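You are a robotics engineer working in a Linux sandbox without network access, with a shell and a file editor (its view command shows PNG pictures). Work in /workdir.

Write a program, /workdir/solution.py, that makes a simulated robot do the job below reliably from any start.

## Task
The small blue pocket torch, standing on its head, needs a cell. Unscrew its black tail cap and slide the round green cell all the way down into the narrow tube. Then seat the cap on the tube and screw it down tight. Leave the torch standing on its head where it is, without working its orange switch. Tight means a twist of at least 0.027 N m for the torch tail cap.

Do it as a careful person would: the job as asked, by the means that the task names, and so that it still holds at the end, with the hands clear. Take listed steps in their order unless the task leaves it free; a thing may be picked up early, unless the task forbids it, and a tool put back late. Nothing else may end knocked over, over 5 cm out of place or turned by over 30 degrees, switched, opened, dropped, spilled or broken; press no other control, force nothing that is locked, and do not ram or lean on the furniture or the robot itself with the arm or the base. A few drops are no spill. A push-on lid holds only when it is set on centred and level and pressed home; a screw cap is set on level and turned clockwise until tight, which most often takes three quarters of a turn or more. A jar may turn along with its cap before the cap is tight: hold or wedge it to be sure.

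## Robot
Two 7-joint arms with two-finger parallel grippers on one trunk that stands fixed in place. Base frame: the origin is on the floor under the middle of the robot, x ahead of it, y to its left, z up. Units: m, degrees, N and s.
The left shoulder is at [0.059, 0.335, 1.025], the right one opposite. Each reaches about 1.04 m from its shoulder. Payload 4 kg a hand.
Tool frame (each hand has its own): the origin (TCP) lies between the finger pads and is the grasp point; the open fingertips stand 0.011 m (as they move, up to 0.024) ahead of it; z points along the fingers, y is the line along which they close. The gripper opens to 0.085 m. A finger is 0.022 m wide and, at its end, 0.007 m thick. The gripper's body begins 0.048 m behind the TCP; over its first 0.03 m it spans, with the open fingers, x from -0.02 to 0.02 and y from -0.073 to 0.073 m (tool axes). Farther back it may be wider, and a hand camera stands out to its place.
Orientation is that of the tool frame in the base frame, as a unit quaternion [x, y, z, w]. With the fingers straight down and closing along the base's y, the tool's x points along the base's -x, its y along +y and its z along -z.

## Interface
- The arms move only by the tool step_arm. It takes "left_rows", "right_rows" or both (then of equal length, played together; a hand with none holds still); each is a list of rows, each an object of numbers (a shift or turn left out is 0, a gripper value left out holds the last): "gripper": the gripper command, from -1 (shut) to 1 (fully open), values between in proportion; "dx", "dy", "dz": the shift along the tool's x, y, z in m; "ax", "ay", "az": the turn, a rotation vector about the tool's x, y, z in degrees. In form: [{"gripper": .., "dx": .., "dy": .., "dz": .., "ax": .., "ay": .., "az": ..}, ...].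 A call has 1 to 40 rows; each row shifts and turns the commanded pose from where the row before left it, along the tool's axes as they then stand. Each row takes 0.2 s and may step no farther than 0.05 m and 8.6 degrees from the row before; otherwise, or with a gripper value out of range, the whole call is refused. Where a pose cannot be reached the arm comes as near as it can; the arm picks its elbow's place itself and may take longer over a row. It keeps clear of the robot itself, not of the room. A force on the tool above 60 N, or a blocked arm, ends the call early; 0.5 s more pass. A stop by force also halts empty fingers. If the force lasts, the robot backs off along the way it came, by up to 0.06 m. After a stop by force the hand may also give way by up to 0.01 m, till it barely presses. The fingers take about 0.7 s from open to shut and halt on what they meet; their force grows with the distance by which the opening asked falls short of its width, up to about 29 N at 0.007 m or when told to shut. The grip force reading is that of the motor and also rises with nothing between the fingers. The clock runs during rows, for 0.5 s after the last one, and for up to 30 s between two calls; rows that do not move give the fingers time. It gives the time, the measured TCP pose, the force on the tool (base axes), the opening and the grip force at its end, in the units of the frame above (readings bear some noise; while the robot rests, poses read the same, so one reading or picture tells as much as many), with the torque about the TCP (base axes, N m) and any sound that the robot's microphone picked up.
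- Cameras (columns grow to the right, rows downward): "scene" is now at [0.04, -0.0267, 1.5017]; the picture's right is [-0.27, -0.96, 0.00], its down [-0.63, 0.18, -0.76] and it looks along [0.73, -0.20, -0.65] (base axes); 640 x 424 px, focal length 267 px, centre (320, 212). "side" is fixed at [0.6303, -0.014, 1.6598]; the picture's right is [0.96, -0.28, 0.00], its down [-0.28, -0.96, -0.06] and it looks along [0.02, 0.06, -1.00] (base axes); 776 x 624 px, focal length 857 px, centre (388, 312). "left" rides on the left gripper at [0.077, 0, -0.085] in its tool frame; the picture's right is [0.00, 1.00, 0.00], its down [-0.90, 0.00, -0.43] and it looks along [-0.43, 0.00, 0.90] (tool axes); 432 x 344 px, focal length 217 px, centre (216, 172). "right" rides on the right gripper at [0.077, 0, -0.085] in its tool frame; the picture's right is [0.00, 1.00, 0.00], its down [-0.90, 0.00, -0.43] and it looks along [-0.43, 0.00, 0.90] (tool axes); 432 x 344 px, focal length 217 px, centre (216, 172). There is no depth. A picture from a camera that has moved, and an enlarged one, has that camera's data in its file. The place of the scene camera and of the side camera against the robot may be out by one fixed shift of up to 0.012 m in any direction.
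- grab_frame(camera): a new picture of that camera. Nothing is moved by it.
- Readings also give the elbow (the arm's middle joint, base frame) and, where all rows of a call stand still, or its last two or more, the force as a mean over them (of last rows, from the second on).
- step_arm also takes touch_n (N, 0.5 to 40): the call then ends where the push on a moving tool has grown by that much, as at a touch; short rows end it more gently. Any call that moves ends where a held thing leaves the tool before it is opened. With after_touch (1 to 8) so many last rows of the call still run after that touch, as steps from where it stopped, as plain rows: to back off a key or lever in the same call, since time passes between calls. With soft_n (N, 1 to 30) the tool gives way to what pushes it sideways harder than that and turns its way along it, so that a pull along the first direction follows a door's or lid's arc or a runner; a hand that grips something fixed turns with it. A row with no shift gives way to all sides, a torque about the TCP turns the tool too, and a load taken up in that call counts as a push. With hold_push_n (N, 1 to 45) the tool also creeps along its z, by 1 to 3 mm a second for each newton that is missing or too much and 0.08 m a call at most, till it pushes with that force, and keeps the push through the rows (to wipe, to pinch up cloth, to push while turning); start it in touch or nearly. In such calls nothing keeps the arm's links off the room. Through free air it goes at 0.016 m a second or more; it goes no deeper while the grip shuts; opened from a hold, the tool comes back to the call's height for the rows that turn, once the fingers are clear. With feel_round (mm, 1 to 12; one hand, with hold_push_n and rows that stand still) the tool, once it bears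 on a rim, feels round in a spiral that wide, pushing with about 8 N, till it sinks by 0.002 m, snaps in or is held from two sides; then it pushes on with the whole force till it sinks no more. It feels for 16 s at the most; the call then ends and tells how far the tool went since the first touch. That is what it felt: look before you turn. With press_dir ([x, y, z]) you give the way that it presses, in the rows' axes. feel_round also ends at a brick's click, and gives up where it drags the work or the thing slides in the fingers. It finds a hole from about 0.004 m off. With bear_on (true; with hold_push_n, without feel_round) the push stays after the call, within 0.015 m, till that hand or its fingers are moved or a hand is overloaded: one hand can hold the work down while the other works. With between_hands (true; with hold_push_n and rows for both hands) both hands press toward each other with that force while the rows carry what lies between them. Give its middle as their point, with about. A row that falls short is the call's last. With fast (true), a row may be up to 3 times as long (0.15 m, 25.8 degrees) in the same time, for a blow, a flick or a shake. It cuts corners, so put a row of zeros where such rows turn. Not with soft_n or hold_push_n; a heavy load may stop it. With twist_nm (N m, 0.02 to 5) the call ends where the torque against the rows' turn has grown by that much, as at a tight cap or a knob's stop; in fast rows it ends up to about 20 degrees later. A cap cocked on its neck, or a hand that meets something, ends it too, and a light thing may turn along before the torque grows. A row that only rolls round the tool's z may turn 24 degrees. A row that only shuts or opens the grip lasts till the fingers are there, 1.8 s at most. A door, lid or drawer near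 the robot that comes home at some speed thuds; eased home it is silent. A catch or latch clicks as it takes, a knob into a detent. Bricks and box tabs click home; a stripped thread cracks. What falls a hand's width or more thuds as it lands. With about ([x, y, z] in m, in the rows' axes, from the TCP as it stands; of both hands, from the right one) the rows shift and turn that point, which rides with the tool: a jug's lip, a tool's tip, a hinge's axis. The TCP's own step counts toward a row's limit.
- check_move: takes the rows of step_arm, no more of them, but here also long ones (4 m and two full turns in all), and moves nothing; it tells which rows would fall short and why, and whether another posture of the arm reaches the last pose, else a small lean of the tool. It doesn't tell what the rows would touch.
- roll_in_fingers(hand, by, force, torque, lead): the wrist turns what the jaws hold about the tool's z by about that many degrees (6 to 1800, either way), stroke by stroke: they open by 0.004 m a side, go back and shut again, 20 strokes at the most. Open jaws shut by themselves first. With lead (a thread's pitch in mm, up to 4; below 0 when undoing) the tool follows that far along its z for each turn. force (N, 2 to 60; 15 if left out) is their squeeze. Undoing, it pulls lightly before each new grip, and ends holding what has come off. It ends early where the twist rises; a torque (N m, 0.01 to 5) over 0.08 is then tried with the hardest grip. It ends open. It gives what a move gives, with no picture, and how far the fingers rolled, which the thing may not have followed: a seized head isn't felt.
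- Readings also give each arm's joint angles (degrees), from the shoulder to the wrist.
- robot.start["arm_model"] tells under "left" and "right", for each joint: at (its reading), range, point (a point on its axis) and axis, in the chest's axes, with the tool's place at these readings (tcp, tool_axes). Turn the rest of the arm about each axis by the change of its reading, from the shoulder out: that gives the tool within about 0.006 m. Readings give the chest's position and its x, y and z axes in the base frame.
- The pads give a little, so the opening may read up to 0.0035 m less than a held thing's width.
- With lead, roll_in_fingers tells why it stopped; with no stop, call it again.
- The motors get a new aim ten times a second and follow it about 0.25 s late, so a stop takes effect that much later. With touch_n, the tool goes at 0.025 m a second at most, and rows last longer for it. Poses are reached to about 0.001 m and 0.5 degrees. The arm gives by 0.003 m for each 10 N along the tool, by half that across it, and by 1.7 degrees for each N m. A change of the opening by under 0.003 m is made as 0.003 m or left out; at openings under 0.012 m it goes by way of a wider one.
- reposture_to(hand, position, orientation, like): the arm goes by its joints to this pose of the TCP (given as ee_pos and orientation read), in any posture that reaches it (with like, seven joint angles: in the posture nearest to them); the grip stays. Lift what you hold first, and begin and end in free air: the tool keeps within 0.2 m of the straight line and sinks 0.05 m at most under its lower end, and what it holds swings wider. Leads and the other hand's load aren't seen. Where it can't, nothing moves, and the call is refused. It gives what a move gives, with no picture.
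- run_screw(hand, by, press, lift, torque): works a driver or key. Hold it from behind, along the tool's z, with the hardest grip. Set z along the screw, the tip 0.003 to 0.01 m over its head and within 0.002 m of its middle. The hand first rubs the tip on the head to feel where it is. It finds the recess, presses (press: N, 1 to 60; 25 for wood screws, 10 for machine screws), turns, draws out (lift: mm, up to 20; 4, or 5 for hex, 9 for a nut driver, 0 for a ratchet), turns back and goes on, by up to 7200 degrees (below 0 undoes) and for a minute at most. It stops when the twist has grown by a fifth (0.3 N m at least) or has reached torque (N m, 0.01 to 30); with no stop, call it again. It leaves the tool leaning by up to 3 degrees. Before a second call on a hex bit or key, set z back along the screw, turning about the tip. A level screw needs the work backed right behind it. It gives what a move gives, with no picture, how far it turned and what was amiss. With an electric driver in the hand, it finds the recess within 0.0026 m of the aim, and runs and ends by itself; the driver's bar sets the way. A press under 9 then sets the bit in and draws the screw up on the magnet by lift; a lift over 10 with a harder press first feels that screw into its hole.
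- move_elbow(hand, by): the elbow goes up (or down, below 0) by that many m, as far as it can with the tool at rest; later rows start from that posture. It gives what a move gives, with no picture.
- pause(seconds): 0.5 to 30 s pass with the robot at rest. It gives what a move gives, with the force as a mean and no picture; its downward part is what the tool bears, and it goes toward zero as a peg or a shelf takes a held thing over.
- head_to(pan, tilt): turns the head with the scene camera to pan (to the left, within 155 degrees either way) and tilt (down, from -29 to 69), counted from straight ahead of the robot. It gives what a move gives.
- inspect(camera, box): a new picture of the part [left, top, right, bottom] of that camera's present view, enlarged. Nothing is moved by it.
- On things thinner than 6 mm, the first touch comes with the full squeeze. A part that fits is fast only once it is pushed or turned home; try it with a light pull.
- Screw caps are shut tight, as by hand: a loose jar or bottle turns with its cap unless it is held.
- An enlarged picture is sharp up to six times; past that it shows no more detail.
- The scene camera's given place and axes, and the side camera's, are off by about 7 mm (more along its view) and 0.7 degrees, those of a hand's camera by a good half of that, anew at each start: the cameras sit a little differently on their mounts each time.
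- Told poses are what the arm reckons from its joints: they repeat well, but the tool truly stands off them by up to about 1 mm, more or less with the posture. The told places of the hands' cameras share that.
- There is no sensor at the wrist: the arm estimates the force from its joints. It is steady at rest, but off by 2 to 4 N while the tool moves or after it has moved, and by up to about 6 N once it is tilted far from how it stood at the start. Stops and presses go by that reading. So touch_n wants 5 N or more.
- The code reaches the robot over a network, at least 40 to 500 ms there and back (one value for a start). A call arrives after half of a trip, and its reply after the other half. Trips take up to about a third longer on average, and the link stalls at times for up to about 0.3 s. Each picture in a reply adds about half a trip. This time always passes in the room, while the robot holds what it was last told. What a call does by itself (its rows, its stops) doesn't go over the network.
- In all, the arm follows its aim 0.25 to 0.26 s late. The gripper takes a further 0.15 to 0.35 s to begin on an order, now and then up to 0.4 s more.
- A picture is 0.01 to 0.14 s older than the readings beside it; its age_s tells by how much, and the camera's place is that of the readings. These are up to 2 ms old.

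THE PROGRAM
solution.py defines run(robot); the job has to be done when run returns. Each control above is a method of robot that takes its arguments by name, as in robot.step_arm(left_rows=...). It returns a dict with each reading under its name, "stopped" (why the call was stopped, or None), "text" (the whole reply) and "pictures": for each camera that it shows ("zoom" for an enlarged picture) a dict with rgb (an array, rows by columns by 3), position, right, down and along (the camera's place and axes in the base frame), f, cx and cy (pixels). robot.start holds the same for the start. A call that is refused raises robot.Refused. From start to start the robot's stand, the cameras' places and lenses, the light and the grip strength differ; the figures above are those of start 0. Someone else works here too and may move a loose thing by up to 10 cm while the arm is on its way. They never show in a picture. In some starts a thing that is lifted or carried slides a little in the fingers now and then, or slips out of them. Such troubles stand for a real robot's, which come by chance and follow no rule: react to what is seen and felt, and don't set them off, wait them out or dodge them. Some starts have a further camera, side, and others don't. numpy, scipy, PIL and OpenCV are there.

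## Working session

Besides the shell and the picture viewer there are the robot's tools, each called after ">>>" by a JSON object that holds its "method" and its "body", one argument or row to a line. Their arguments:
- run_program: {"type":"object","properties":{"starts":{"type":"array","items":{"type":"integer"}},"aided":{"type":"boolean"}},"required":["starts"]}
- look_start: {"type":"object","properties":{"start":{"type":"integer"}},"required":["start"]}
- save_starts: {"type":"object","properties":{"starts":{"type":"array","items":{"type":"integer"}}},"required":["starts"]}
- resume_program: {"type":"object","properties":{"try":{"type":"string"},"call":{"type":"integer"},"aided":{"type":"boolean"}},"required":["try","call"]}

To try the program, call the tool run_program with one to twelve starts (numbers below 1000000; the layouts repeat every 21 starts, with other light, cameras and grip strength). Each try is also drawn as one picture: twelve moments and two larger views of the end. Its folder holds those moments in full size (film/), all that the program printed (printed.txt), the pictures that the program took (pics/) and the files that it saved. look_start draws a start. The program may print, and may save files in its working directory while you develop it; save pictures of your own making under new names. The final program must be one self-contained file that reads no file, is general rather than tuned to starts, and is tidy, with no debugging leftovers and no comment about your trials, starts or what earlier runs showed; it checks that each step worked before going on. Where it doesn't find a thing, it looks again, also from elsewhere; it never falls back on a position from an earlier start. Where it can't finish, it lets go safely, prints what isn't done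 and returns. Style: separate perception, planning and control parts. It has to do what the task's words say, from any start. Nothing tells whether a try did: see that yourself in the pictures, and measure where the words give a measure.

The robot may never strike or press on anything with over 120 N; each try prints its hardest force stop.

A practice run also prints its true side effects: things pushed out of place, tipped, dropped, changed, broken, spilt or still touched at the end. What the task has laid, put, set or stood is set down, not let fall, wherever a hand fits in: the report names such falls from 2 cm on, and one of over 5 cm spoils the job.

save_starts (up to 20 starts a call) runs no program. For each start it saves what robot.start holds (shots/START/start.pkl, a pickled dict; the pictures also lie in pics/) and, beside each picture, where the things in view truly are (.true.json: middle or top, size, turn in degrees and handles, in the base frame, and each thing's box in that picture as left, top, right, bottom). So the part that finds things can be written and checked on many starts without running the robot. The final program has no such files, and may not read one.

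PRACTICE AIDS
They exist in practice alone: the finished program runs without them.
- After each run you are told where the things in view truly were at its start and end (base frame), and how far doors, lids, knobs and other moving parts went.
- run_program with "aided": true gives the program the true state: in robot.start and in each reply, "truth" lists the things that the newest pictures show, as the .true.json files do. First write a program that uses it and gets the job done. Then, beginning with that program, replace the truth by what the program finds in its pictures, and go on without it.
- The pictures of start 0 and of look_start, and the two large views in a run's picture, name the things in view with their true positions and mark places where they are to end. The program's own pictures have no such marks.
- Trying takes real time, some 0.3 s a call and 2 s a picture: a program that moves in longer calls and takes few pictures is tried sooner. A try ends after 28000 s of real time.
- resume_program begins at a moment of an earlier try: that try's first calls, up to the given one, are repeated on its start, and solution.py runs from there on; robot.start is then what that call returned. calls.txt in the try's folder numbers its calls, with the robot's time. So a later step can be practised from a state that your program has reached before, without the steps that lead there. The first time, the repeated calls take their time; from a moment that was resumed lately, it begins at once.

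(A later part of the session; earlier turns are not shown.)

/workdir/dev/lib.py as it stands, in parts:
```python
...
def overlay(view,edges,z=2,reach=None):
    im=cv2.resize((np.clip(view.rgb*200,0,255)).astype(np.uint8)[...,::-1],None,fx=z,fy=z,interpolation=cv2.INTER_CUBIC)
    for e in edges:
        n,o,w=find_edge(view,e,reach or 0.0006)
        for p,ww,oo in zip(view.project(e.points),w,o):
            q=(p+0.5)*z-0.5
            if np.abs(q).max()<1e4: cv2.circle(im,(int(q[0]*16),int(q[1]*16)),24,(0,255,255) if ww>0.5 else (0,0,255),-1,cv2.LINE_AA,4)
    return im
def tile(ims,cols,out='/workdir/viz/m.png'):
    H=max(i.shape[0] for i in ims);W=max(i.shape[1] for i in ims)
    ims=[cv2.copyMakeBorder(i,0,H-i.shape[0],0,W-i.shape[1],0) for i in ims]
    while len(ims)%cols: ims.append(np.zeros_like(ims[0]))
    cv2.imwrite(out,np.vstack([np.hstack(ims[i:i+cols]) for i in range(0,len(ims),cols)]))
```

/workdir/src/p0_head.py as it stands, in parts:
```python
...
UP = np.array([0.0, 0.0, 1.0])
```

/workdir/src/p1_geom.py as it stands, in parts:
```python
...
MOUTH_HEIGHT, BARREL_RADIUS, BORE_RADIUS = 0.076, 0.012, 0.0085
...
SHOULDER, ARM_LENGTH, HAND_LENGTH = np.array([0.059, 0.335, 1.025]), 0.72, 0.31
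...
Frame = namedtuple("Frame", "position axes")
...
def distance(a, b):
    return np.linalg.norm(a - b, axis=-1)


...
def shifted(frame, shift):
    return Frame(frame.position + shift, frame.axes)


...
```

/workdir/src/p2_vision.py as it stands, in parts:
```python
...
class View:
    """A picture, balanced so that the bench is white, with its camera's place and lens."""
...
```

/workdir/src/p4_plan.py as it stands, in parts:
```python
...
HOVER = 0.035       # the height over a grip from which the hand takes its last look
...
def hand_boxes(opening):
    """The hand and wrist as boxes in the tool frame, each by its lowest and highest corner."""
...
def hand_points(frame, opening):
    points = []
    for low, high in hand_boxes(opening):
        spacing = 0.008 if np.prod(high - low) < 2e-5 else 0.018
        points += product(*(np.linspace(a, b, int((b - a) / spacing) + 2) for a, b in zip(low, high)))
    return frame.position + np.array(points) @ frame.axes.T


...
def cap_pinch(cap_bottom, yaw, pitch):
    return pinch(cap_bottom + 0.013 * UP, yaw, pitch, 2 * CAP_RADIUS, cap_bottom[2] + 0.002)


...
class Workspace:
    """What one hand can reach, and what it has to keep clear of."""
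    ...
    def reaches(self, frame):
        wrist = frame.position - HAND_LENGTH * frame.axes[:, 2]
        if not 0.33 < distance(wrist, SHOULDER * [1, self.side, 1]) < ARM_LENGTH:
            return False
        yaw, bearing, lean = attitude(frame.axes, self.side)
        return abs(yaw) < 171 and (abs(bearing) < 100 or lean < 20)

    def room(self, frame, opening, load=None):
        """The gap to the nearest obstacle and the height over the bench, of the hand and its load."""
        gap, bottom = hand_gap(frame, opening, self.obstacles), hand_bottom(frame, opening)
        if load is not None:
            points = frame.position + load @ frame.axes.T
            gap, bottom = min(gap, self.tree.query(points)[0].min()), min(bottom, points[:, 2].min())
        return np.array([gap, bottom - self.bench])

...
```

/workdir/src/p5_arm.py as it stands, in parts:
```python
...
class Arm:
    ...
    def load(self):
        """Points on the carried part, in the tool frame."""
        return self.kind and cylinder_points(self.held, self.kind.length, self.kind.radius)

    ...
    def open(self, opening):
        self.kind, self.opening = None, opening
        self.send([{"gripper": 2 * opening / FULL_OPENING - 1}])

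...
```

```bash
cd /workdir; cat src/p6_job.py
```

```text
# ---------------------------------------------------------------------------------------------
# Control: the job, step by step
# ---------------------------------------------------------------------------------------------

def first(candidates, test, what, limit=8):
    """The first of some plans that passes a test."""
    for candidate in islice(candidates, limit):
        if test(candidate):
            return candidate
    raise Setback(f"no way was found to {what}")


class Job:
    def __init__(self, robot):
        self.link = Link(robot)
        self.left, self.right = Arm(self.link, "left"), Arm(self.link, "right")
        self.homes = {arm: arm.frame for arm in (self.left, self.right)}
        self.mouth = self.clutter = self.stroke = None
        self.loose = {}           # where the parts on the bench were last seen
        self.lost_at = {}         # where to begin looking for the others
        self.steadied = False     # the left hand holds the barrel
        self.capped = True
        self.thread = 360.0       # the turn that it took to free the cap

    @property
    def bench(self):
        return self.mouth[2] - MOUTH_HEIGHT

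    # ----- getting about

    def workspace(self, arm, without=()):
        other = self.left if arm is self.right else self.right
        points = [hand_points(other.frame, other.opening)]
        if "torch" not in without:
            points.append(torch_points(self.mouth, CAP_HEIGHT if self.capped else CELL_PROUD))
        points += [cylinder_points(place, kind.length, kind.radius)
                   for kind, place in self.loose.items() if kind not in without]
        clutter = np.zeros((0, 3)) if self.clutter is None else self.clutter
        return Workspace(arm.side, self.bench, np.vstack(points), clutter)

    def route(self, arm, goal, opening=None):
        return self.workspace(arm).route(arm.frame, goal, max(arm.opening, opening or 0), arm.load())

    def travel(self, arm, goal, opening=None):
        stops = self.route(arm, goal, opening)
        if stops is None:
            raise Setback(f"the {arm.name} hand found no clear way")
        arm.move(stops, opening, step=0.025 if arm.kind else 0.04)

    def go_to_one(self, arm, goals, what, opening=FULL_OPENING):
        """Go to the first of some frames that the arm has a clear way to."""
        routes = (self.route(arm, goal, opening) for goal in goals)
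        arm.move(first(routes, lambda stops: stops and arm.can_pass(stops), what), opening)
        arm.keep_elbow_up()

    def view_from(self, arm, target, span, slant, yaw=None):
        yaw = easy_yaw(arm.side) if yaw is None else yaw
        self.go_to_one(arm, self.workspace(arm).viewpoints(target, span, slant, yaw), "get a view")
        arm.calibrate()

    def stand_back(self, arm):
        """Take an empty hand up and away to its own side of the torch."""
        spots = (self.mouth + [x, y * arm.side, 0.16] for x, y in ((-0.1, 0.25), (-0.17, 0.3), (-0.2, 0.2)))
        self.go_to_one(arm, (Frame(spot, tool_axes(2 * easy_yaw(arm.side), 40)) for spot in spots), "stand back")

    # ----- the torch

    def torch_edges(self):
        return capped_torch_edges if self.capped else open_torch_edges

    def search_torch(self):
        """Look round with the head, then with the hands, until the torch is seen."""
        for pan, tilt in ((0, 45), (35, 45), (-35, 45), (0, 65), (0, 25)):
            self.link.call("head_to", pan=pan, tilt=tilt)
            view = View(self.link.picture("scene", np.array([320, 212]), 80))
            mouth = find_torch(view, self.torch_edges(), self.mouth)
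            if mouth is not None:
                return mouth
        for arm in (self.left, self.right):
            mouth = find_torch(arm.look(), self.torch_edges(), self.mouth)
            if mouth is not None:
                return mouth
        for arm in (self.left, self.right):
            arm.move([shifted(arm.frame, [-0.03, 0.06 * arm.side, 0.05])])
        raise Setback("the torch wasn't found")

    def see_torch(self, arm):
        """Measure the torch from where a hand is; gives how far it is from where it was believed."""
        mouth = find_torch(arm.look(self.mouth - 0.03 * UP, 0.06), self.torch_edges(), self.mouth)
        if mouth is None:
            mouth = find_torch(arm.look(), self.torch_edges(), self.mouth)
        if mouth is None:
            self.mouth = self.search_torch()
            raise Setback("the torch wasn't where it had been")
        moved, self.mouth = distance(mouth, self.mouth), mouth
        return moved

    def survey(self):
        """Find the torch, the cell and the bare parts of the bench."""
        for arm in (self.left, self.right):
            arm.calibrate()
        self.mouth = self.search_torch()
        for _ in range(3):
            self.view_from(self.right, self.mouth - 0.03 * UP, 0.23, 40)
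            if self.see_torch(self.right) < 0.03:
                break
        middle = self.mouth + [-0.04, -0.06, -MOUTH_HEIGHT]
        self.view_from(self.right, middle, 0.38, 0, yaw=0)
        view, known = self.right.look(), [torch_points(self.mouth, CAP_HEIGHT)]
        self.lost_at[CELL] = middle
        if self.pick_out(self.right, CELL, view):
            known.append(cylinder_points(self.loose[CELL], CELL_LENGTH, CELL_RADIUS))
        self.clutter = bench_clutter(view, self.bench, middle, np.vstack(known))

    def steady_torch(self):
        """Take the barrel in the left hand, and bring both hands' cameras to agree on the torch."""
        if self.steadied:
            return
        left, right = self.left, self.right
        if distance(right.frame.position, self.mouth) < 0.15:
            self.stand_back(right)
        for back, opening, slack in ((0.07, FULL_OPENING, 0.03), (0.03, 0.07, 0.006), (0.0, 0.06, 0.003)):
            grips = self.workspace(left, ["torch"]).barrel_grips(self.mouth)
            frames = (shifted(grip, -back * grip.axes[:, 2]) for grip in grips)
            if back > 0.05:
                self.go_to_one(left, frames, "reach the torch")
                left.calibrate()
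            else:
                left.move([min(frames, key=lambda frame: distance(frame.axes, left.frame.axes).sum())],
                          opening, step=0.02)
            if self.see_torch(left) > slack:
                raise Setback("the torch had moved")
        left.close_on(2 * BARREL_RADIUS, "torch")
        self.steadied = True
        self.see_torch(left)
        by_left = self.mouth
        self.view_from(right, self.mouth - 0.02 * UP, 0.19, 32, yaw=45)
        if self.see_torch(right) > 0.006:
            self.mouth = by_left
            raise Setback("the hands' cameras disagree on the torch")
        left.offset = left.offset + self.mouth - by_left
        left.frame = shifted(left.frame, self.mouth - by_left)

    def release_torch(self):
        self.steadied = False
        self.left.open(0.06)
        self.left.move([shifted(self.left.frame, -0.07 * self.left.frame.axes[:, 2])], step=0.02)

    def tube_state(self):
        """What the left hand's camera sees at the mouth: "empty", "loaded" or "covered"."""
        view = self.left.look(self.mouth + 0.004 * UP, 0.022)
        place, match = align([view], mouth_edges, Place(self.mouth, UP), ANYWHERE, 0.002)
        proud, above = (ring_share(view, green, place.centre + height * UP, CELL_RADIUS)
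                        for height in (CELL_PROUD / 4, CELL_PROUD + 0.004))
        if match < 0.3 or above > 0.2 or distance(place.centre, self.mouth) > 0.004:
            return "covered"
        return "loaded" if proud > 0.3 else "empty"

    # ----- loose parts

    def pick_out(self, arm, kind, view):
        """Enlarge the likely patches of a view, until one turns out to be the part."""
        near = self.lost_at[kind]
        for middle, _ in patches(view, kind, self.bench, near)[:3]:
            if self.study(arm, kind, middle):
                return True
        return False

    def study(self, arm, kind, near):
        place = find_loose(arm.look(near, 0.04), kind, self.bench, near, self.loose.pop(kind, None))
        if place is not None:
            self.loose[kind], self.lost_at[kind] = place, place.centre
        return place is not None

    def search(self, kind):
        """Look for a part from above and from the sides, at last with the left hand out of the way."""
        spot = np.r_[self.lost_at[kind][:2], self.bench]
        for arm, slant, yaw in ((self.right, 0, 30), (self.right, 35, 80), (self.right, 35, -10),
                                (self.left, 0, -30), (self.left, 35, -80), (self.right, 12, 30)):
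            if arm is self.left:
                self.make_way_for(arm)
            elif not self.steadied:
                self.make_way_for(arm)
            self.view_from(arm, spot, 0.3, slant, yaw)
            if self.pick_out(arm, kind, arm.look()):
                return
        raise Setback(f"the {kind.name} wasn't found")

    def make_way_for(self, arm):
        if self.steadied:
            self.release_torch()
        other = self.left if arm is self.right else self.right
        if distance(other.frame.position, self.mouth) < 0.25:
            self.stand_back(other)

    def pick_up(self, arm, kind, grip):
        planned, opening = self.loose[kind], approach_opening(grip.width)
        self.travel(arm, shifted(grip.frame, HOVER * UP), opening)
        if not self.study(arm, kind, planned.centre):
            raise Setback(f"the {kind.name} wasn't where it had been")
        seen = self.loose[kind]
        if distance(seen.centre, planned.centre) > 0.007 or angle_between(seen.axis, planned.axis) > 10:
            raise Setback(f"the {kind.name} lay otherwise than was thought")
        turn = swing(planned.axis, seen.axis)
        frame = Frame(seen.centre + turn @ (grip.frame.position - planned.centre), turn @ grip.frame.axes)
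        arm.move([shifted(frame, 0.016 * UP)], step=0.02, settle=0)
        if arm.feel_to(frame) > 0.003:
            raise Setback(f"the fingers met something beside the {kind.name}")
        del self.loose[kind]
        arm.close_on(grip.width, kind.name)
        arm.kind, arm.held = kind, to_tool(arm.frame, seen)

    def put_down(self, arm, frame):
        kind, opening = arm.kind, approach_opening(arm.opening)
        self.lost_at[kind] = from_tool(frame, arm.held).centre
        self.travel(arm, shifted(frame, 0.008 * UP))
        arm.feel_to(shifted(frame, -0.001 * UP), 5.0)
        place = from_tool(arm.frame, arm.held)
        axis = np.sign(place.axis[2]) * UP if stands(place.axis) else heading(yaw_of(place.axis))
        arm.open(opening)
        self.loose[kind] = resting(kind, place.centre, axis, self.bench)
        arm.move([shifted(arm.frame, HOVER * UP)], step=0.02)
        self.study(arm, kind, place.centre)

    def park(self, arm):
        """Set the part in a hand down on a bare spot."""
        space = self.workspace(arm)
        yaw, bearing, lean = attitude(arm.frame.axes, arm.side) + [easy_yaw(arm.side), easy_yaw(arm.side), 0]
        pitch = lean if abs(wrapped(yaw - bearing)) < 90 else -lean
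        grip = Grip(arm.frame, yaw, pitch, arm.opening, arm.held, 0.0)
        frames = (frame for _, frame in space.placings(arm.kind, [grip], space.free_spots(arm.kind, self.mouth)[:6]))
        self.put_down(arm, first(frames, lambda frame: self.route(arm, shifted(frame, 0.008 * UP)),
                                 f"park the {arm.kind.name}"))

    def passes(self, arm, grip, frame):
        return arm.can_pass([shifted(grip.frame, HOVER * UP), grip.frame, shifted(grip.frame, HOVER * UP),
                             shifted(frame, HOVER * UP), frame])

    def rearrange(self, kind):
        """Move or turn a part that can't go to the torch as it lies."""
        for arm, alone in ((self.right, False), (self.right, True), (self.left, True)):
            if alone:
                self.make_way_for(arm)
            space = self.workspace(arm, [kind])
            spots = self.workspace(self.right, [kind]).free_spots(kind, self.mouth)[:4]
            plans = space.placings(kind, space.grips(kind, self.loose[kind])[:30], spots)
            for grip, frame in islice(plans, 0, 60, 6):
                if self.passes(arm, grip, frame):
                    self.pick_up(arm, kind, grip)
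                    arm.move([shifted(arm.frame, 0.008 * UP)], settle=0)
                    self.put_down(arm, frame)
                    if arm is self.left:
                        self.stand_back(arm)
                    return
        raise Setback(f"no way was found to take hold of the {kind.name}")

    def fetch(self, kind):
        """Take a part in the right hand; gives the tool's axes that stand it upright over the tube."""
        for _ in range(8):
            if kind not in self.loose:
                self.search(kind)
            at_torch = self.workspace(self.right, [kind, "torch"])
            plans = ((grip, frame) for grip in self.workspace(self.right, [kind]).grips(kind, self.loose[kind])
                     for frame in islice(at_torch.deliveries(kind, grip, self.mouth), 2))
            plan = next((plan for plan in islice(plans, 6) if self.passes(self.right, *plan)), None)
            if plan is None:
                self.rearrange(kind)
            elif not self.steadied:
                self.steady_torch()
            else:
                self.pick_up(self.right, kind, plan[0])
                return plan[1].axes
        raise Setback(f"the {kind.name} couldn't be brought into a handy posture")

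    def see_held(self, kind):
        """Measure the part in the right hand against the torch's mouth, with both hands' cameras."""
        believed = from_tool(self.right.frame, self.right.held)
        views = [arm.look((believed.centre + self.mouth) / 2, 0.034) for arm in (self.right, self.left)]
        for view in views if kind is CELL else views[1:]:
            rim, match = align([view], open_torch_edges, Place(self.mouth, UP), slides(*view.axes.T[:2]), 0.002)
            if match > 0.25:
                view.origin = view.origin + self.mouth - rim.centre
        seen = from_tool(self.right.frame, self.right.held)
        for reach in (0.008 if kind is CELL else 0.004, 0.002):
            seen, match = align(views, kind.edges, seen, ANYWHERE + turns(self.right.frame.axes[:, 1]), reach)
        if match < 0.3:
            raise Setback(f"the {kind.name} couldn't be made out in the fingers")
        self.right.held = to_tool(self.right.frame, seen)
        return seen

    def bring_over_mouth(self, kind, axes, gap):
        """Carry the held part to the torch, and set it upright and centred so far over the mouth."""
        arm, half = self.right, kind.length / 2
        self.lost_at[kind] = from_tool(arm.frame, arm.held).centre
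        low = np.r_[self.lost_at[kind][:2], self.bench + half + 0.012]
        stops = [shifted(arm.frame, 0.012 * UP)]
        space = self.workspace(arm)
        goals = [carrying(arm.held, low, axes), carrying(arm.held, self.mouth + (half + gap + 0.008) * UP, axes)]
        if space.allows(goals[0], arm.opening, 0.012):
            stops += space.route(stops[-1], goals[0], arm.opening, arm.load()) or []
        onward = space.route(stops[-1], goals[1], arm.opening, arm.load())
        if onward is None:
            raise Setback(f"no clear way was found for the {kind.name}")
        arm.move(stops + onward, step=0.025)
        self.lost_at[kind] = self.mouth
        target = self.mouth + gap * UP
        for _ in range(6):
            seen = self.see_held(kind)
            end = seen.centre - half * seen.axis
            if distance(end[:2], target[:2]) < 0.0006 and angle_between(seen.axis, UP) < 2.0:
                return
            turn = swing(seen.axis, UP)
            arm.move([Frame(target + turn @ (arm.frame.position - end), turn @ arm.frame.axes)], step=0.008)
        raise Setback(f"the {kind.name} couldn't be centred over the tube")

    # ----- the cap on its thread

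    def reach_cap(self, yaw_choice):
        """Choose the strokes, and put the open right hand round the cap at one end of them."""
        arm = self.right

        def frames(stroke):
            ends = [cap_pinch(self.mouth, yaw, stroke.pitch) for yaw in (stroke.low, stroke.high)]
            return ends if yaw_choice == "low" else ends[::-1]

        self.stroke = first(self.workspace(arm, ["torch"]).strokes(self.mouth),
                            lambda stroke: arm.can_pass([shifted(frames(stroke)[0], HOVER * UP)] + frames(stroke)),
                            "turn the cap")
        start = frames(self.stroke)[0]
        self.travel(arm, shifted(start, 0.024 * UP), 0.04)
        return start

    def swing_cap(self, yaw, height):
        """Swing the right hand about the torch's axis."""
        goal = cap_pinch(self.mouth + height * UP, yaw, self.stroke.pitch)
        self.right.move([goal], settle=0, pivot=(self.mouth - goal.position) @ goal.axes)

    def cap_comes_off(self):
        """Pull lightly on the gripped cap; if it stays on, the pull is eased again."""
        arms, held_at = (self.right, self.left), self.right.frame
        before = [arm.reading("ee_pos")[2] for arm in arms]
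        self.right.move([shifted(held_at, 0.004 * UP)], step=0.002, settle=2)
        rise = [arm.reading("ee_pos")[2] - height for arm, height in zip(arms, before)]
        if rise[0] - rise[1] > 0.0027:
            return True
        self.right.move([held_at], settle=0)
        return False

    def unscrew(self):
        arm, turned = self.right, 0.0
        if arm.feel_to(self.reach_cap("low")) > 0.003:
            raise Setback("the fingers met something beside the cap")
        _, low, high = self.stroke
        while turned < 1500:
            arm.close_on(2 * CAP_RADIUS, "cap")
            turned += high - low
            height = min(turned / 360, 1.0) * THREAD_PITCH
            self.swing_cap(high, height)
            if turned > 260 and self.cap_comes_off():
                self.thread, self.capped = turned, False
                arm.kind = CAP
                arm.held = to_tool(arm.frame, Place(self.mouth + (height + 0.004 + CAP_HEIGHT / 2) * UP, UP))
                self.lost_at[CAP] = self.mouth
                if arm.feel_to(shifted(arm.frame, 0.010 * UP), 8.0) < 0.002:
                    return
                arm.kind, self.capped = None, True
            arm.open(0.034)
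            self.swing_cap(low, height)
        raise Setback("the cap didn't come off")

    def see_cap(self):
        """The cap on or about the mouth, as both hands' cameras see it, or None."""
        believed = Place(self.mouth + (CAP_HEIGHT / 2 + THREAD_PITCH) * UP, UP)
        views = [arm.look(believed.centre, 0.03) for arm in (self.right, self.left)]
        seen, match = believed, 0.0
        for reach in (0.006, 0.003):
            seen, match = align(views, cap_edges, seen, ANYWHERE + turns(*np.eye(3)[:2]), reach)
        return seen if match > 0.35 else None

    def screw_down(self):
        """Turn the seated cap until it takes the torch along against the left hand's grip."""
        arm, turned = self.right, 0.0
        if arm.feel_to(shifted(self.reach_cap("high"), THREAD_PITCH * UP)) > 0.003:
            raise Setback("the fingers met something beside the cap")
        _, low, high = self.stroke
        free_turn = self.thread - (high - low)
        while True:
            arm.close_on(2 * CAP_RADIUS, "cap")
            yaw, bearing = high, None
            while yaw > low:
                if bearing is None and turned >= free_turn - 1:
                    bearing = self.see_switch()
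                step = min(yaw - low, max(free_turn - turned, 11.0))
                yaw, turned = yaw - step, turned + step
                self.swing_cap(yaw, max(0.0, 1 - turned / 360) * THREAD_PITCH)
                now = None if bearing is None else self.see_switch()
                if now is not None and wrapped(bearing - now) > 4.0 or turned > self.thread + 60:
                    return
            arm.open(0.034)
            self.swing_cap(high, max(0.0, 1 - turned / 360) * THREAD_PITCH)

    def see_switch(self):
        return switch_bearing(self.left.look(self.mouth + (SWITCH_HEIGHT - MOUTH_HEIGHT) * UP, 0.02), self.mouth)

    # ----- the steps

    def take_cap_off(self):
        self.steady_torch()
        if self.tube_state() == "covered":
            self.capped = True
            self.unscrew()
            self.park(self.right)
            if self.tube_state() == "covered":
                raise Setback("the tube is still covered")
        self.capped = False

    def put_cell_in(self):
        self.steady_torch()
        if self.tube_state() == "loaded":
            return
        arm = self.right
        self.bring_over_mouth(CELL, self.fetch(CELL), 0.004)
        tip = from_tool(arm.frame, arm.held).centre[2] - CELL_LENGTH / 2
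        depth = min(hand_bottom(arm.frame, arm.opening) - self.mouth[2] - 0.0015,
                    tip - (self.mouth[2] + CELL_PROUD - CELL_LENGTH))
        if tip - depth + arm.feel_to(shifted(arm.frame, -depth * UP)) > self.mouth[2] - 0.015:
            raise Setback("the cell caught on the tube")
        arm.open(0.028)
        arm.move([shifted(arm.frame, HOVER * UP)], step=0.02)
        if self.tube_state() != "loaded":
            raise Setback("the cell didn't slide all the way down")

    def put_cap_on(self):
        arm = self.right
        self.steady_torch()
        if not self.capped:
            self.bring_over_mouth(CAP, self.fetch(CAP), CELL_PROUD + 0.003)
            bottom = from_tool(arm.frame, arm.held).centre[2] - CAP_HEIGHT / 2
            arm.feel_to(shifted(arm.frame, (self.mouth[2] + THREAD_PITCH / 2 - bottom) * UP), 5.0)
            arm.open(0.04)
            self.capped = True
            arm.move([shifted(arm.frame, 0.024 * UP)], step=0.02)
        cap = self.see_cap()
        self.screw_down()
        arm.open(0.04)
        arm.move([shifted(arm.frame, 0.024 * UP)], step=0.02)
        cap = self.see_cap()

    def clear_hands(self):
        self.stand_back(self.right)
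        if self.steadied:
            self.release_torch()
        self.see_torch(self.left)
        self.stand_back(self.left)

    def recover(self):
        """After a setback, get each free hand up and empty, with nothing let fall."""
        for arm in (self.right,) if self.steadied else (self.right, self.left):
            if arm.kind:
                arm.move([shifted(arm.frame, 0.012 * UP)], step=0.01)
                self.park(arm)
                continue
            arm.open(min(max(arm.opening, arm.reading("width") + 0.012, 0.035), FULL_OPENING))
            if self.mouth is not None and hand_bottom(arm.frame, arm.opening) < self.mouth[2] + 0.03:
                if attitude(arm.frame.axes, arm.side)[2] > 70:
                    arm.move([shifted(arm.frame, -0.05 * arm.frame.axes[:, 2])], step=0.02)
                else:
                    arm.move([shifted(arm.frame, HOVER * UP)], step=0.02)

    def attempt(self, step, tries):
        for _ in range(tries):
            try:
                step()
                return True
            except (Setback, self.link.robot.Refused) as setback:
                print(f"Setback: {setback}.")
            try:
                self.recover()
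            except (Setback, self.link.robot.Refused) as setback:
                print(f"Setback: {setback}.")
        return False


def run(robot):
    job = Job(robot)
    steps = [("find the torch", job.survey, 4), ("take the cap off", job.take_cap_off, 6),
             ("put the cell in", job.put_cell_in, 14), ("screw the cap on", job.put_cap_on, 10)]
    undone = []
    for name, step, tries in steps:
        if undone or not job.attempt(step, tries):
            undone.append(name)
    if job.mouth is not None and not job.attempt(job.clear_hands, 3):
        undone.append("clear the hands")
    print(f"Not done: {', '.join(undone)}." if undone else "The cell is in and the cap is tight.")
```

```bash
cd /workdir/dev; cat > d1.py <<'E'
from lib import *
d=pickle.load(open('../runs/018_start3/v012.pkl','rb'))
m=d['mouth']; (lp,la),lo,_=d['arms']['left']
print(m,lp,lo)
pts=hand_points(Frame(lp,la),lo)
W=Workspace(-1,m[2]-MOUTH_HEIGHT,pts,np.zeros((0,3)))
for pitch in (30,38,46,54):
  for yaw in range(-30,100,15):
    f=cap_pinch(m,yaw,pitch)
    loc=(pts-f.position)@f.axes; b=hand_boxes(0.036)
    o=np.sqrt((np.maximum(np.maximum(b[:,:1]-loc,loc-b[:,1:]),0)**2).sum(-1)); i,j=np.unravel_index(o.argmin(),o.shape)
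    print(pitch,yaw,[W.reaches(shifted(f,h*UP)) for h in (0,HOVER)],round(distance(f.position-HAND_LENGTH*f.axes[:,2],SHOULDER*[1,-1,1]),3),W.room(f,0.036)*1000,i,((pts[j]-lp)@la)*1000,(pts[j]-m)*1000)
E
python d1.py; ls ../runs/018_start3 | head -40
```

```text
[0.73 0.1  0.84] [0.73 0.11 0.82] 0.0239
30 -30 [False, False] 0.749 [ 0.   78.83] 0 [ 75.33 -16.   -68.  ] [-6.57 65.08 72.74]
30 -15 [np.True_, np.True_] 0.712 [ 0.   78.83] 0 [ 75.33  -0.   -68.  ] [-21.6   59.61  72.75]
30 0 [np.True_, np.True_] 0.68 [ 0.   78.83] 0 [ 75.33  16.   -68.  ] [-36.64  54.15  72.77]
30 15 [np.True_, np.True_] 0.659 [ 0.   78.83] 0 [ 93.  16. -68.] [-35.59  51.28  90.17]
30 30 [np.True_, np.True_] 0.65 [ 1.1  78.83] 6 [ 19.    11.95 -16.35] [-18.84  16.86   8.35]
30 45 [np.True_, np.True_] 0.654 [ 0.   78.83] 6 [ 19.    11.95 -16.35] [-18.84  16.86   8.35]
30 60 [np.True_, np.True_] 0.671 [ 0.   78.83] 6 [ 19.    11.95 -16.35] [-18.84  16.86   8.35]
30 75 [np.True_, np.True_] 0.698 [ 2.63 78.83] 6 [ 19.    11.95 -16.35] [-18.84  16.86   8.35]
30 90 [False, False] 0.734 [ 5.36 78.83] 6 [ 19.    11.95 -16.35] [-18.84  16.86   8.35]
38 -30 [False, False] 0.737 [ 0.   78.75] 0 [ 57.67   0.   -68.  ] [-22.66  62.48  55.35]
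38 -15 [np.True_, np.True_] 0.689 [ 0.   78.75] 0 [ 57.67  16.   -68.  ] [-37.7   57.01  55.37]
38 0 [np.True_, np.True_] 0.649 [ 0.   78.75] 0 [ 75.33  16.   -68.  ] [-36.64  54.15  72.77]
38 15 [np.True_, np.True_] 0.621 [ 2.94 78.75] 6 [ 19.   -11.95 -16.35] [ 3.62 25.02  8.33]
38 30 [np.True_, np.True_] 0.609 [ 1.24 78.75] 6 [ 19.    11.95 -16.35] [-18.84  16.86   8.35]
38 45 [np.True_, np.True_] 0.614 [ 0.   78.75] 6 [ 19.    11.95 -16.35] [-18.84  16.86   8.35]
38 60 [np.True_, np.True_] 0.636 [ 0.   78.75] 6 [ 19.    11.95 -16.35] [-18.84  16.86   8.35]
38 75 [np.True_, np.True_] 0.672 [ 3.81 78.75] 6 [ 19.    11.95 -16.35] [-18.84  16.86   8.35]
38 90 [np.True_, False] 0.717 [ 5.78 78.75] 6 [11.   26.95 -2.35] [-28.71   0.07  -1.94]
46 -30 [False, False] 0.727 [ 0.   78.67] 0 [ 57.67  -0.   -92.67] [-30.95  85.31  59.62]
46 -15 [np.True_, np.True_] 0.67 [ 0.   78.67] 0 [ 57.67  16.   -80.33] [-41.84  68.43  57.5 ]
46 0 [np.True_, np.True_] 0.621 [ 0.   78.67] 0 [ 75.33  16.   -68.  ] [-36.64  54.15  72.77]
46 15 [np.True_, np.True_] 0.587 [ 3.6  78.67] 6 [ 19.   -11.95 -16.35] [ 3.62 25.02  8.33]
46 30 [np.True_, np.True_] 0.571 [ 1.04 78.67] 6 [ 19.    11.95 -16.35] [-18.84  16.86   8.35]
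46 45 [np.True_, np.True_] 0.578 [ 0.   78.67] 6 [ 19.    11.95 -16.35] [-18.84  16.86   8.35]
46 60 [np.True_, np.True_] 0.606 [ 0.13 78.67] 6 [ 19.    11.95 -16.35] [-18.84  16.86   8.35]
46 75 [np.True_, np.True_] 0.649 [ 4.23 78.67] 6 [11.   19.45 -8.35] [-23.68   8.19  -0.91]
46 90 [np.True_, np.True_] 0.704 [ 5.37 78.67] 6 [11.   26.95 -2.35] [-28.71   0.07  -1.94]
54 -30 [False, False] 0.721 [ 0.   78.56] 0 [ 42.    8.4 -78. ] [-34.85  71.41  41.66]
54 -15 [np.True_, np.True_] 0.655 [ 0.   78.56] 0 [ 42.   25.2 -78. ] [-50.64  65.67  41.67]
54 0 [np.True_, np.True_] 0.599 [ 0.   78.56] 0 [ 42.  42. -78.] [-66.43  59.93  41.69]
54 15 [np.True_, np.True_] 0.558 [ 3.64 78.56] 8 [ 19.    11.95 -30.9 ] [-23.73  30.32  10.87]
54 30 [np.True_, np.True_] 0.54 [ 0.52 78.56] 6 [ 19.    11.95 -16.35] [-18.84  16.86   8.35]
54 45 [np.True_, np.True_] 0.548 [ 0.   78.56] 6 [ 19.    11.95 -16.35] [-18.84  16.86   8.35]
54 60 [np.True_, np.True_] 0.58 [ 0.   78.56] 6 [ 19.    11.95 -16.35] [-18.84  16.86   8.35]
54 75 [np.True_, np.True_] 0.632 [ 3.56 78.56] 6 [11.   19.45 -8.35] [-23.68   8.19  -0.91]
54 90 [np.True_, np.True_] 0.694 [ 4.8  78.56] 6 [11.   19.45 -2.35] [-21.66   2.63  -1.94]
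calls.txt
film
film.png
fits.pkl
log.txt
pics
printed.txt
solution.py
v001.pkl
v002.pkl
v003.pkl
v004.pkl
v005.pkl
v006.pkl
v007.pkl
v008.pkl
v009.pkl
v010.pkl
v011.pkl
v012.pkl
v013.pkl
v014.pkl
v015.pkl
v016.pkl
v017.pkl
v018.pkl
```

```bash
cd /workdir; ls runs; ls runs/018_start3/film runs/018_start3/pics; ls dev; cat dev/base2.py | head -150
```

```text
003_start0
004_start0
005_start0
006_start0
007_start0
008_start0
009_start0
009_start1
009_start2
009_start3
009_start4
009_start5
010_start0
010_start1
010_start2
010_start5
011_start3
012_start3
013_start3
014_start0
014_start1
014_start2
014_start5
015_start0
015_start1
015_start2
015_start5
016_start3
017_start0
017_start1
017_start2
017_start4
017_start5
018_start3
runs/018_start3/film:
00_0s.png
01_9s.png
02_14s.png
03_19s.png
04_24s.png
05_29s.png
06_29s.png
07_35s.png
08_41s.png
09_47s.png
10_54s.png
11_54s.png

runs/018_start3/pics:
000_left.json
000_left.png
000_right.json
000_right.png
000_scene.json
000_scene.png
000_side.json
000_side.png
001_zoom.json
001_zoom.png
002_zoom.json
002_zoom.png
004_zoom.json
004_zoom.png
008_zoom.json
008_zoom.png
011_right.json
011_right.png
012_zoom.json
012_zoom.png
018_zoom.json
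018_zoom.png
021_zoom.json
021_zoom.png
023_zoom.json
023_zoom.png
025_zoom.json
025_zoom.png
029_zoom.json
029_zoom.png
030_zoom.json
030_zoom.png
034_zoom.json
034_zoom.png
036_zoom.json
036_zoom.png
038_zoom.json
038_zoom.png
041_zoom.json
041_zoom.png
043_zoom.json
043_zoom.png
050_zoom.json
050_zoom.png
base.py
base2.py
c1.py
c2.py
c3.py
c4.py
cal.pkl
d1.py
e1.py
e10.py
e2.py
e3.py
e4.py
e5.py
e6.py
e7.py
e8.py
e9.py
hooks.py
kin.py
lib.py
mont.py
show.sh
t1.py
t2.py
class Hand:
    def __init__(s,D,h): s.D=D; s.h=h; s.sync()
    def sync(s): s.P,s.R=s.D.pose(s.h)
    def send(s,rows,**kw):
        s.D.last=s.D.r.step_arm(**{s.h+'_rows':rows},**kw); return s.D.last['stopped']
    def go(s,P1,R1=None,step=0.03,turn=7,grip=None,still=0,**kw):
        poses=line(s.P,s.R,np.array(P1,float),s.R if R1 is None else R1,step,turn); rows=[]
        for P,R in poses:
            rows.append(mkrow(s.P,s.R,P,R)); s.P,s.R=P,R
            if grip is not None: rows[-1]['gripper']=grip
        rows+=[{'dx':0.0}]*still
        for i in range(0,len(rows),40):
            st=s.send(rows[i:i+40],**kw)
            if st: print('   STOP',st); s.sync(); break
        return st
    def err(s,tag=''):
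        p,r=s.D.pose(s.h); print('   err',tag,s.h,(p-s.P)*1000,np.degrees(Rot.from_matrix(r@s.R.T).as_rotvec()))
    def grip(s,g): s.send([{'gripper':g}])
    def turn(s,A,deg,lead=0,per=7,**kw):
        n=int(np.ceil(abs(deg)/per)); a=s.R.T@Z*deg/n; d=s.R.T@Z*lead*deg/360/n
        rows=[dict(zip(('dx','dy','dz','ax','ay','az'),map(float,[*d,*a])))]*n
        R0=s.R
        st=s.send(rows,about=[float(v) for v in s.R.T@(np.array(A)-s.P)],**kw)
        Q=Rot.from_rotvec(Z*np.radians(deg)).as_matrix()
        s.P=A+Q@(s.P-A)+Z*lead*deg/360; s.R=Q@s.R
        if st: print('   STOP',st); s.sync()
        return st,np.degrees(Rot.from_matrix(s.D.pose(s.h)[1]@R0.T).as_rotvec())[2]
def brief(D,tag):
    L=D.last; c=truth(L,'torch tail cap'); t=truth(L,'pocket torch'); e=truth(L,'rechargeable cell')
    print(f"[{tag}] t={L['time']} R {L['right_ee_pos']} F {L['right_ft_force']} Tz {L['right_wrist_torque'][2]} w {L['right_width']} | L F {L['left_ft_force']} Tz {L['left_wrist_torque'][2]} | cap {c and (c['centre'],c['yaw'],c['tilt'])} torch {t and (t['centre'],t['yaw'])} cell {e and (e['centre'],e['tilt'])}", [l for l in L['text'].split('\n') if not l.startswith(('left','right','time','chest','head'))])
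```

View /workdir/runs/018_start3/film.png

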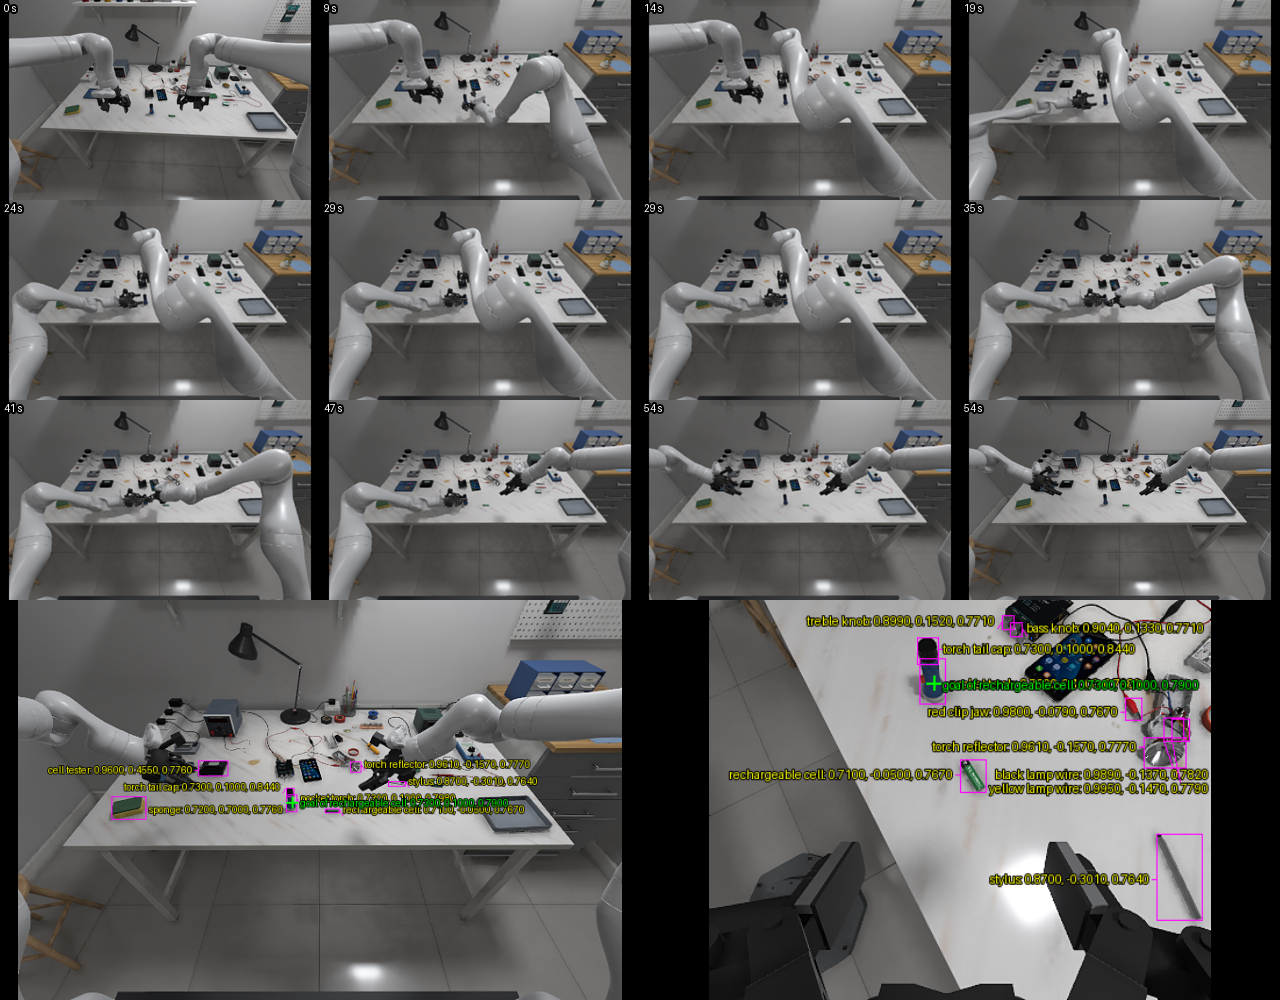

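```bash
cd /workdir; cat dev/e5.py | head -90; cd dev; cat > d2.py <<'E'
from lib import *
def V(run,n):
    d=pickle.load(open(f'../runs/{run}/v{n:03d}.pkl','rb')); p=dict(d['pic']); p['rgb']=cv2.imdecode(d['png'],1); return View(p,d['origin'],d['axes']),d
ims=[]
for n in (5,6,9,10,11,12):
    v,d=V('018_start3',n); ims.append(overlay(v,[],1))
tile(ims,3)
E
python d2.py
```

```text
def run(robot):
    D=Dev(robot); Rh=Hand(D,'right'); tip=np.array([0.0187,0,0.0564])
    R2=aim(20,35,False); M=np.array([0.73,0.1,0.836])
    Rh.go(Rh.P+[0,0,0.04]); P1,R1=Rh.P,Rh.R; D.grab('scene','s')
    for k in range(6):
        P,R=(M+[0,-0.07,0.02]-R2@tip,R2) if k%2==0 else (P1,R1)
        st=Rh.go(P,R); e=truth(D.last,'rechargeable cell'); p,r=D.pose('right')
        print(D.last['time'],D.last['right_width'],D.last['right_ft_force'],e and (r.T@(np.array(e['centre'])-p)*1000,e['tilt'],e['yaw'],e['centre']))
        if st: print(D.last['text']); break
```

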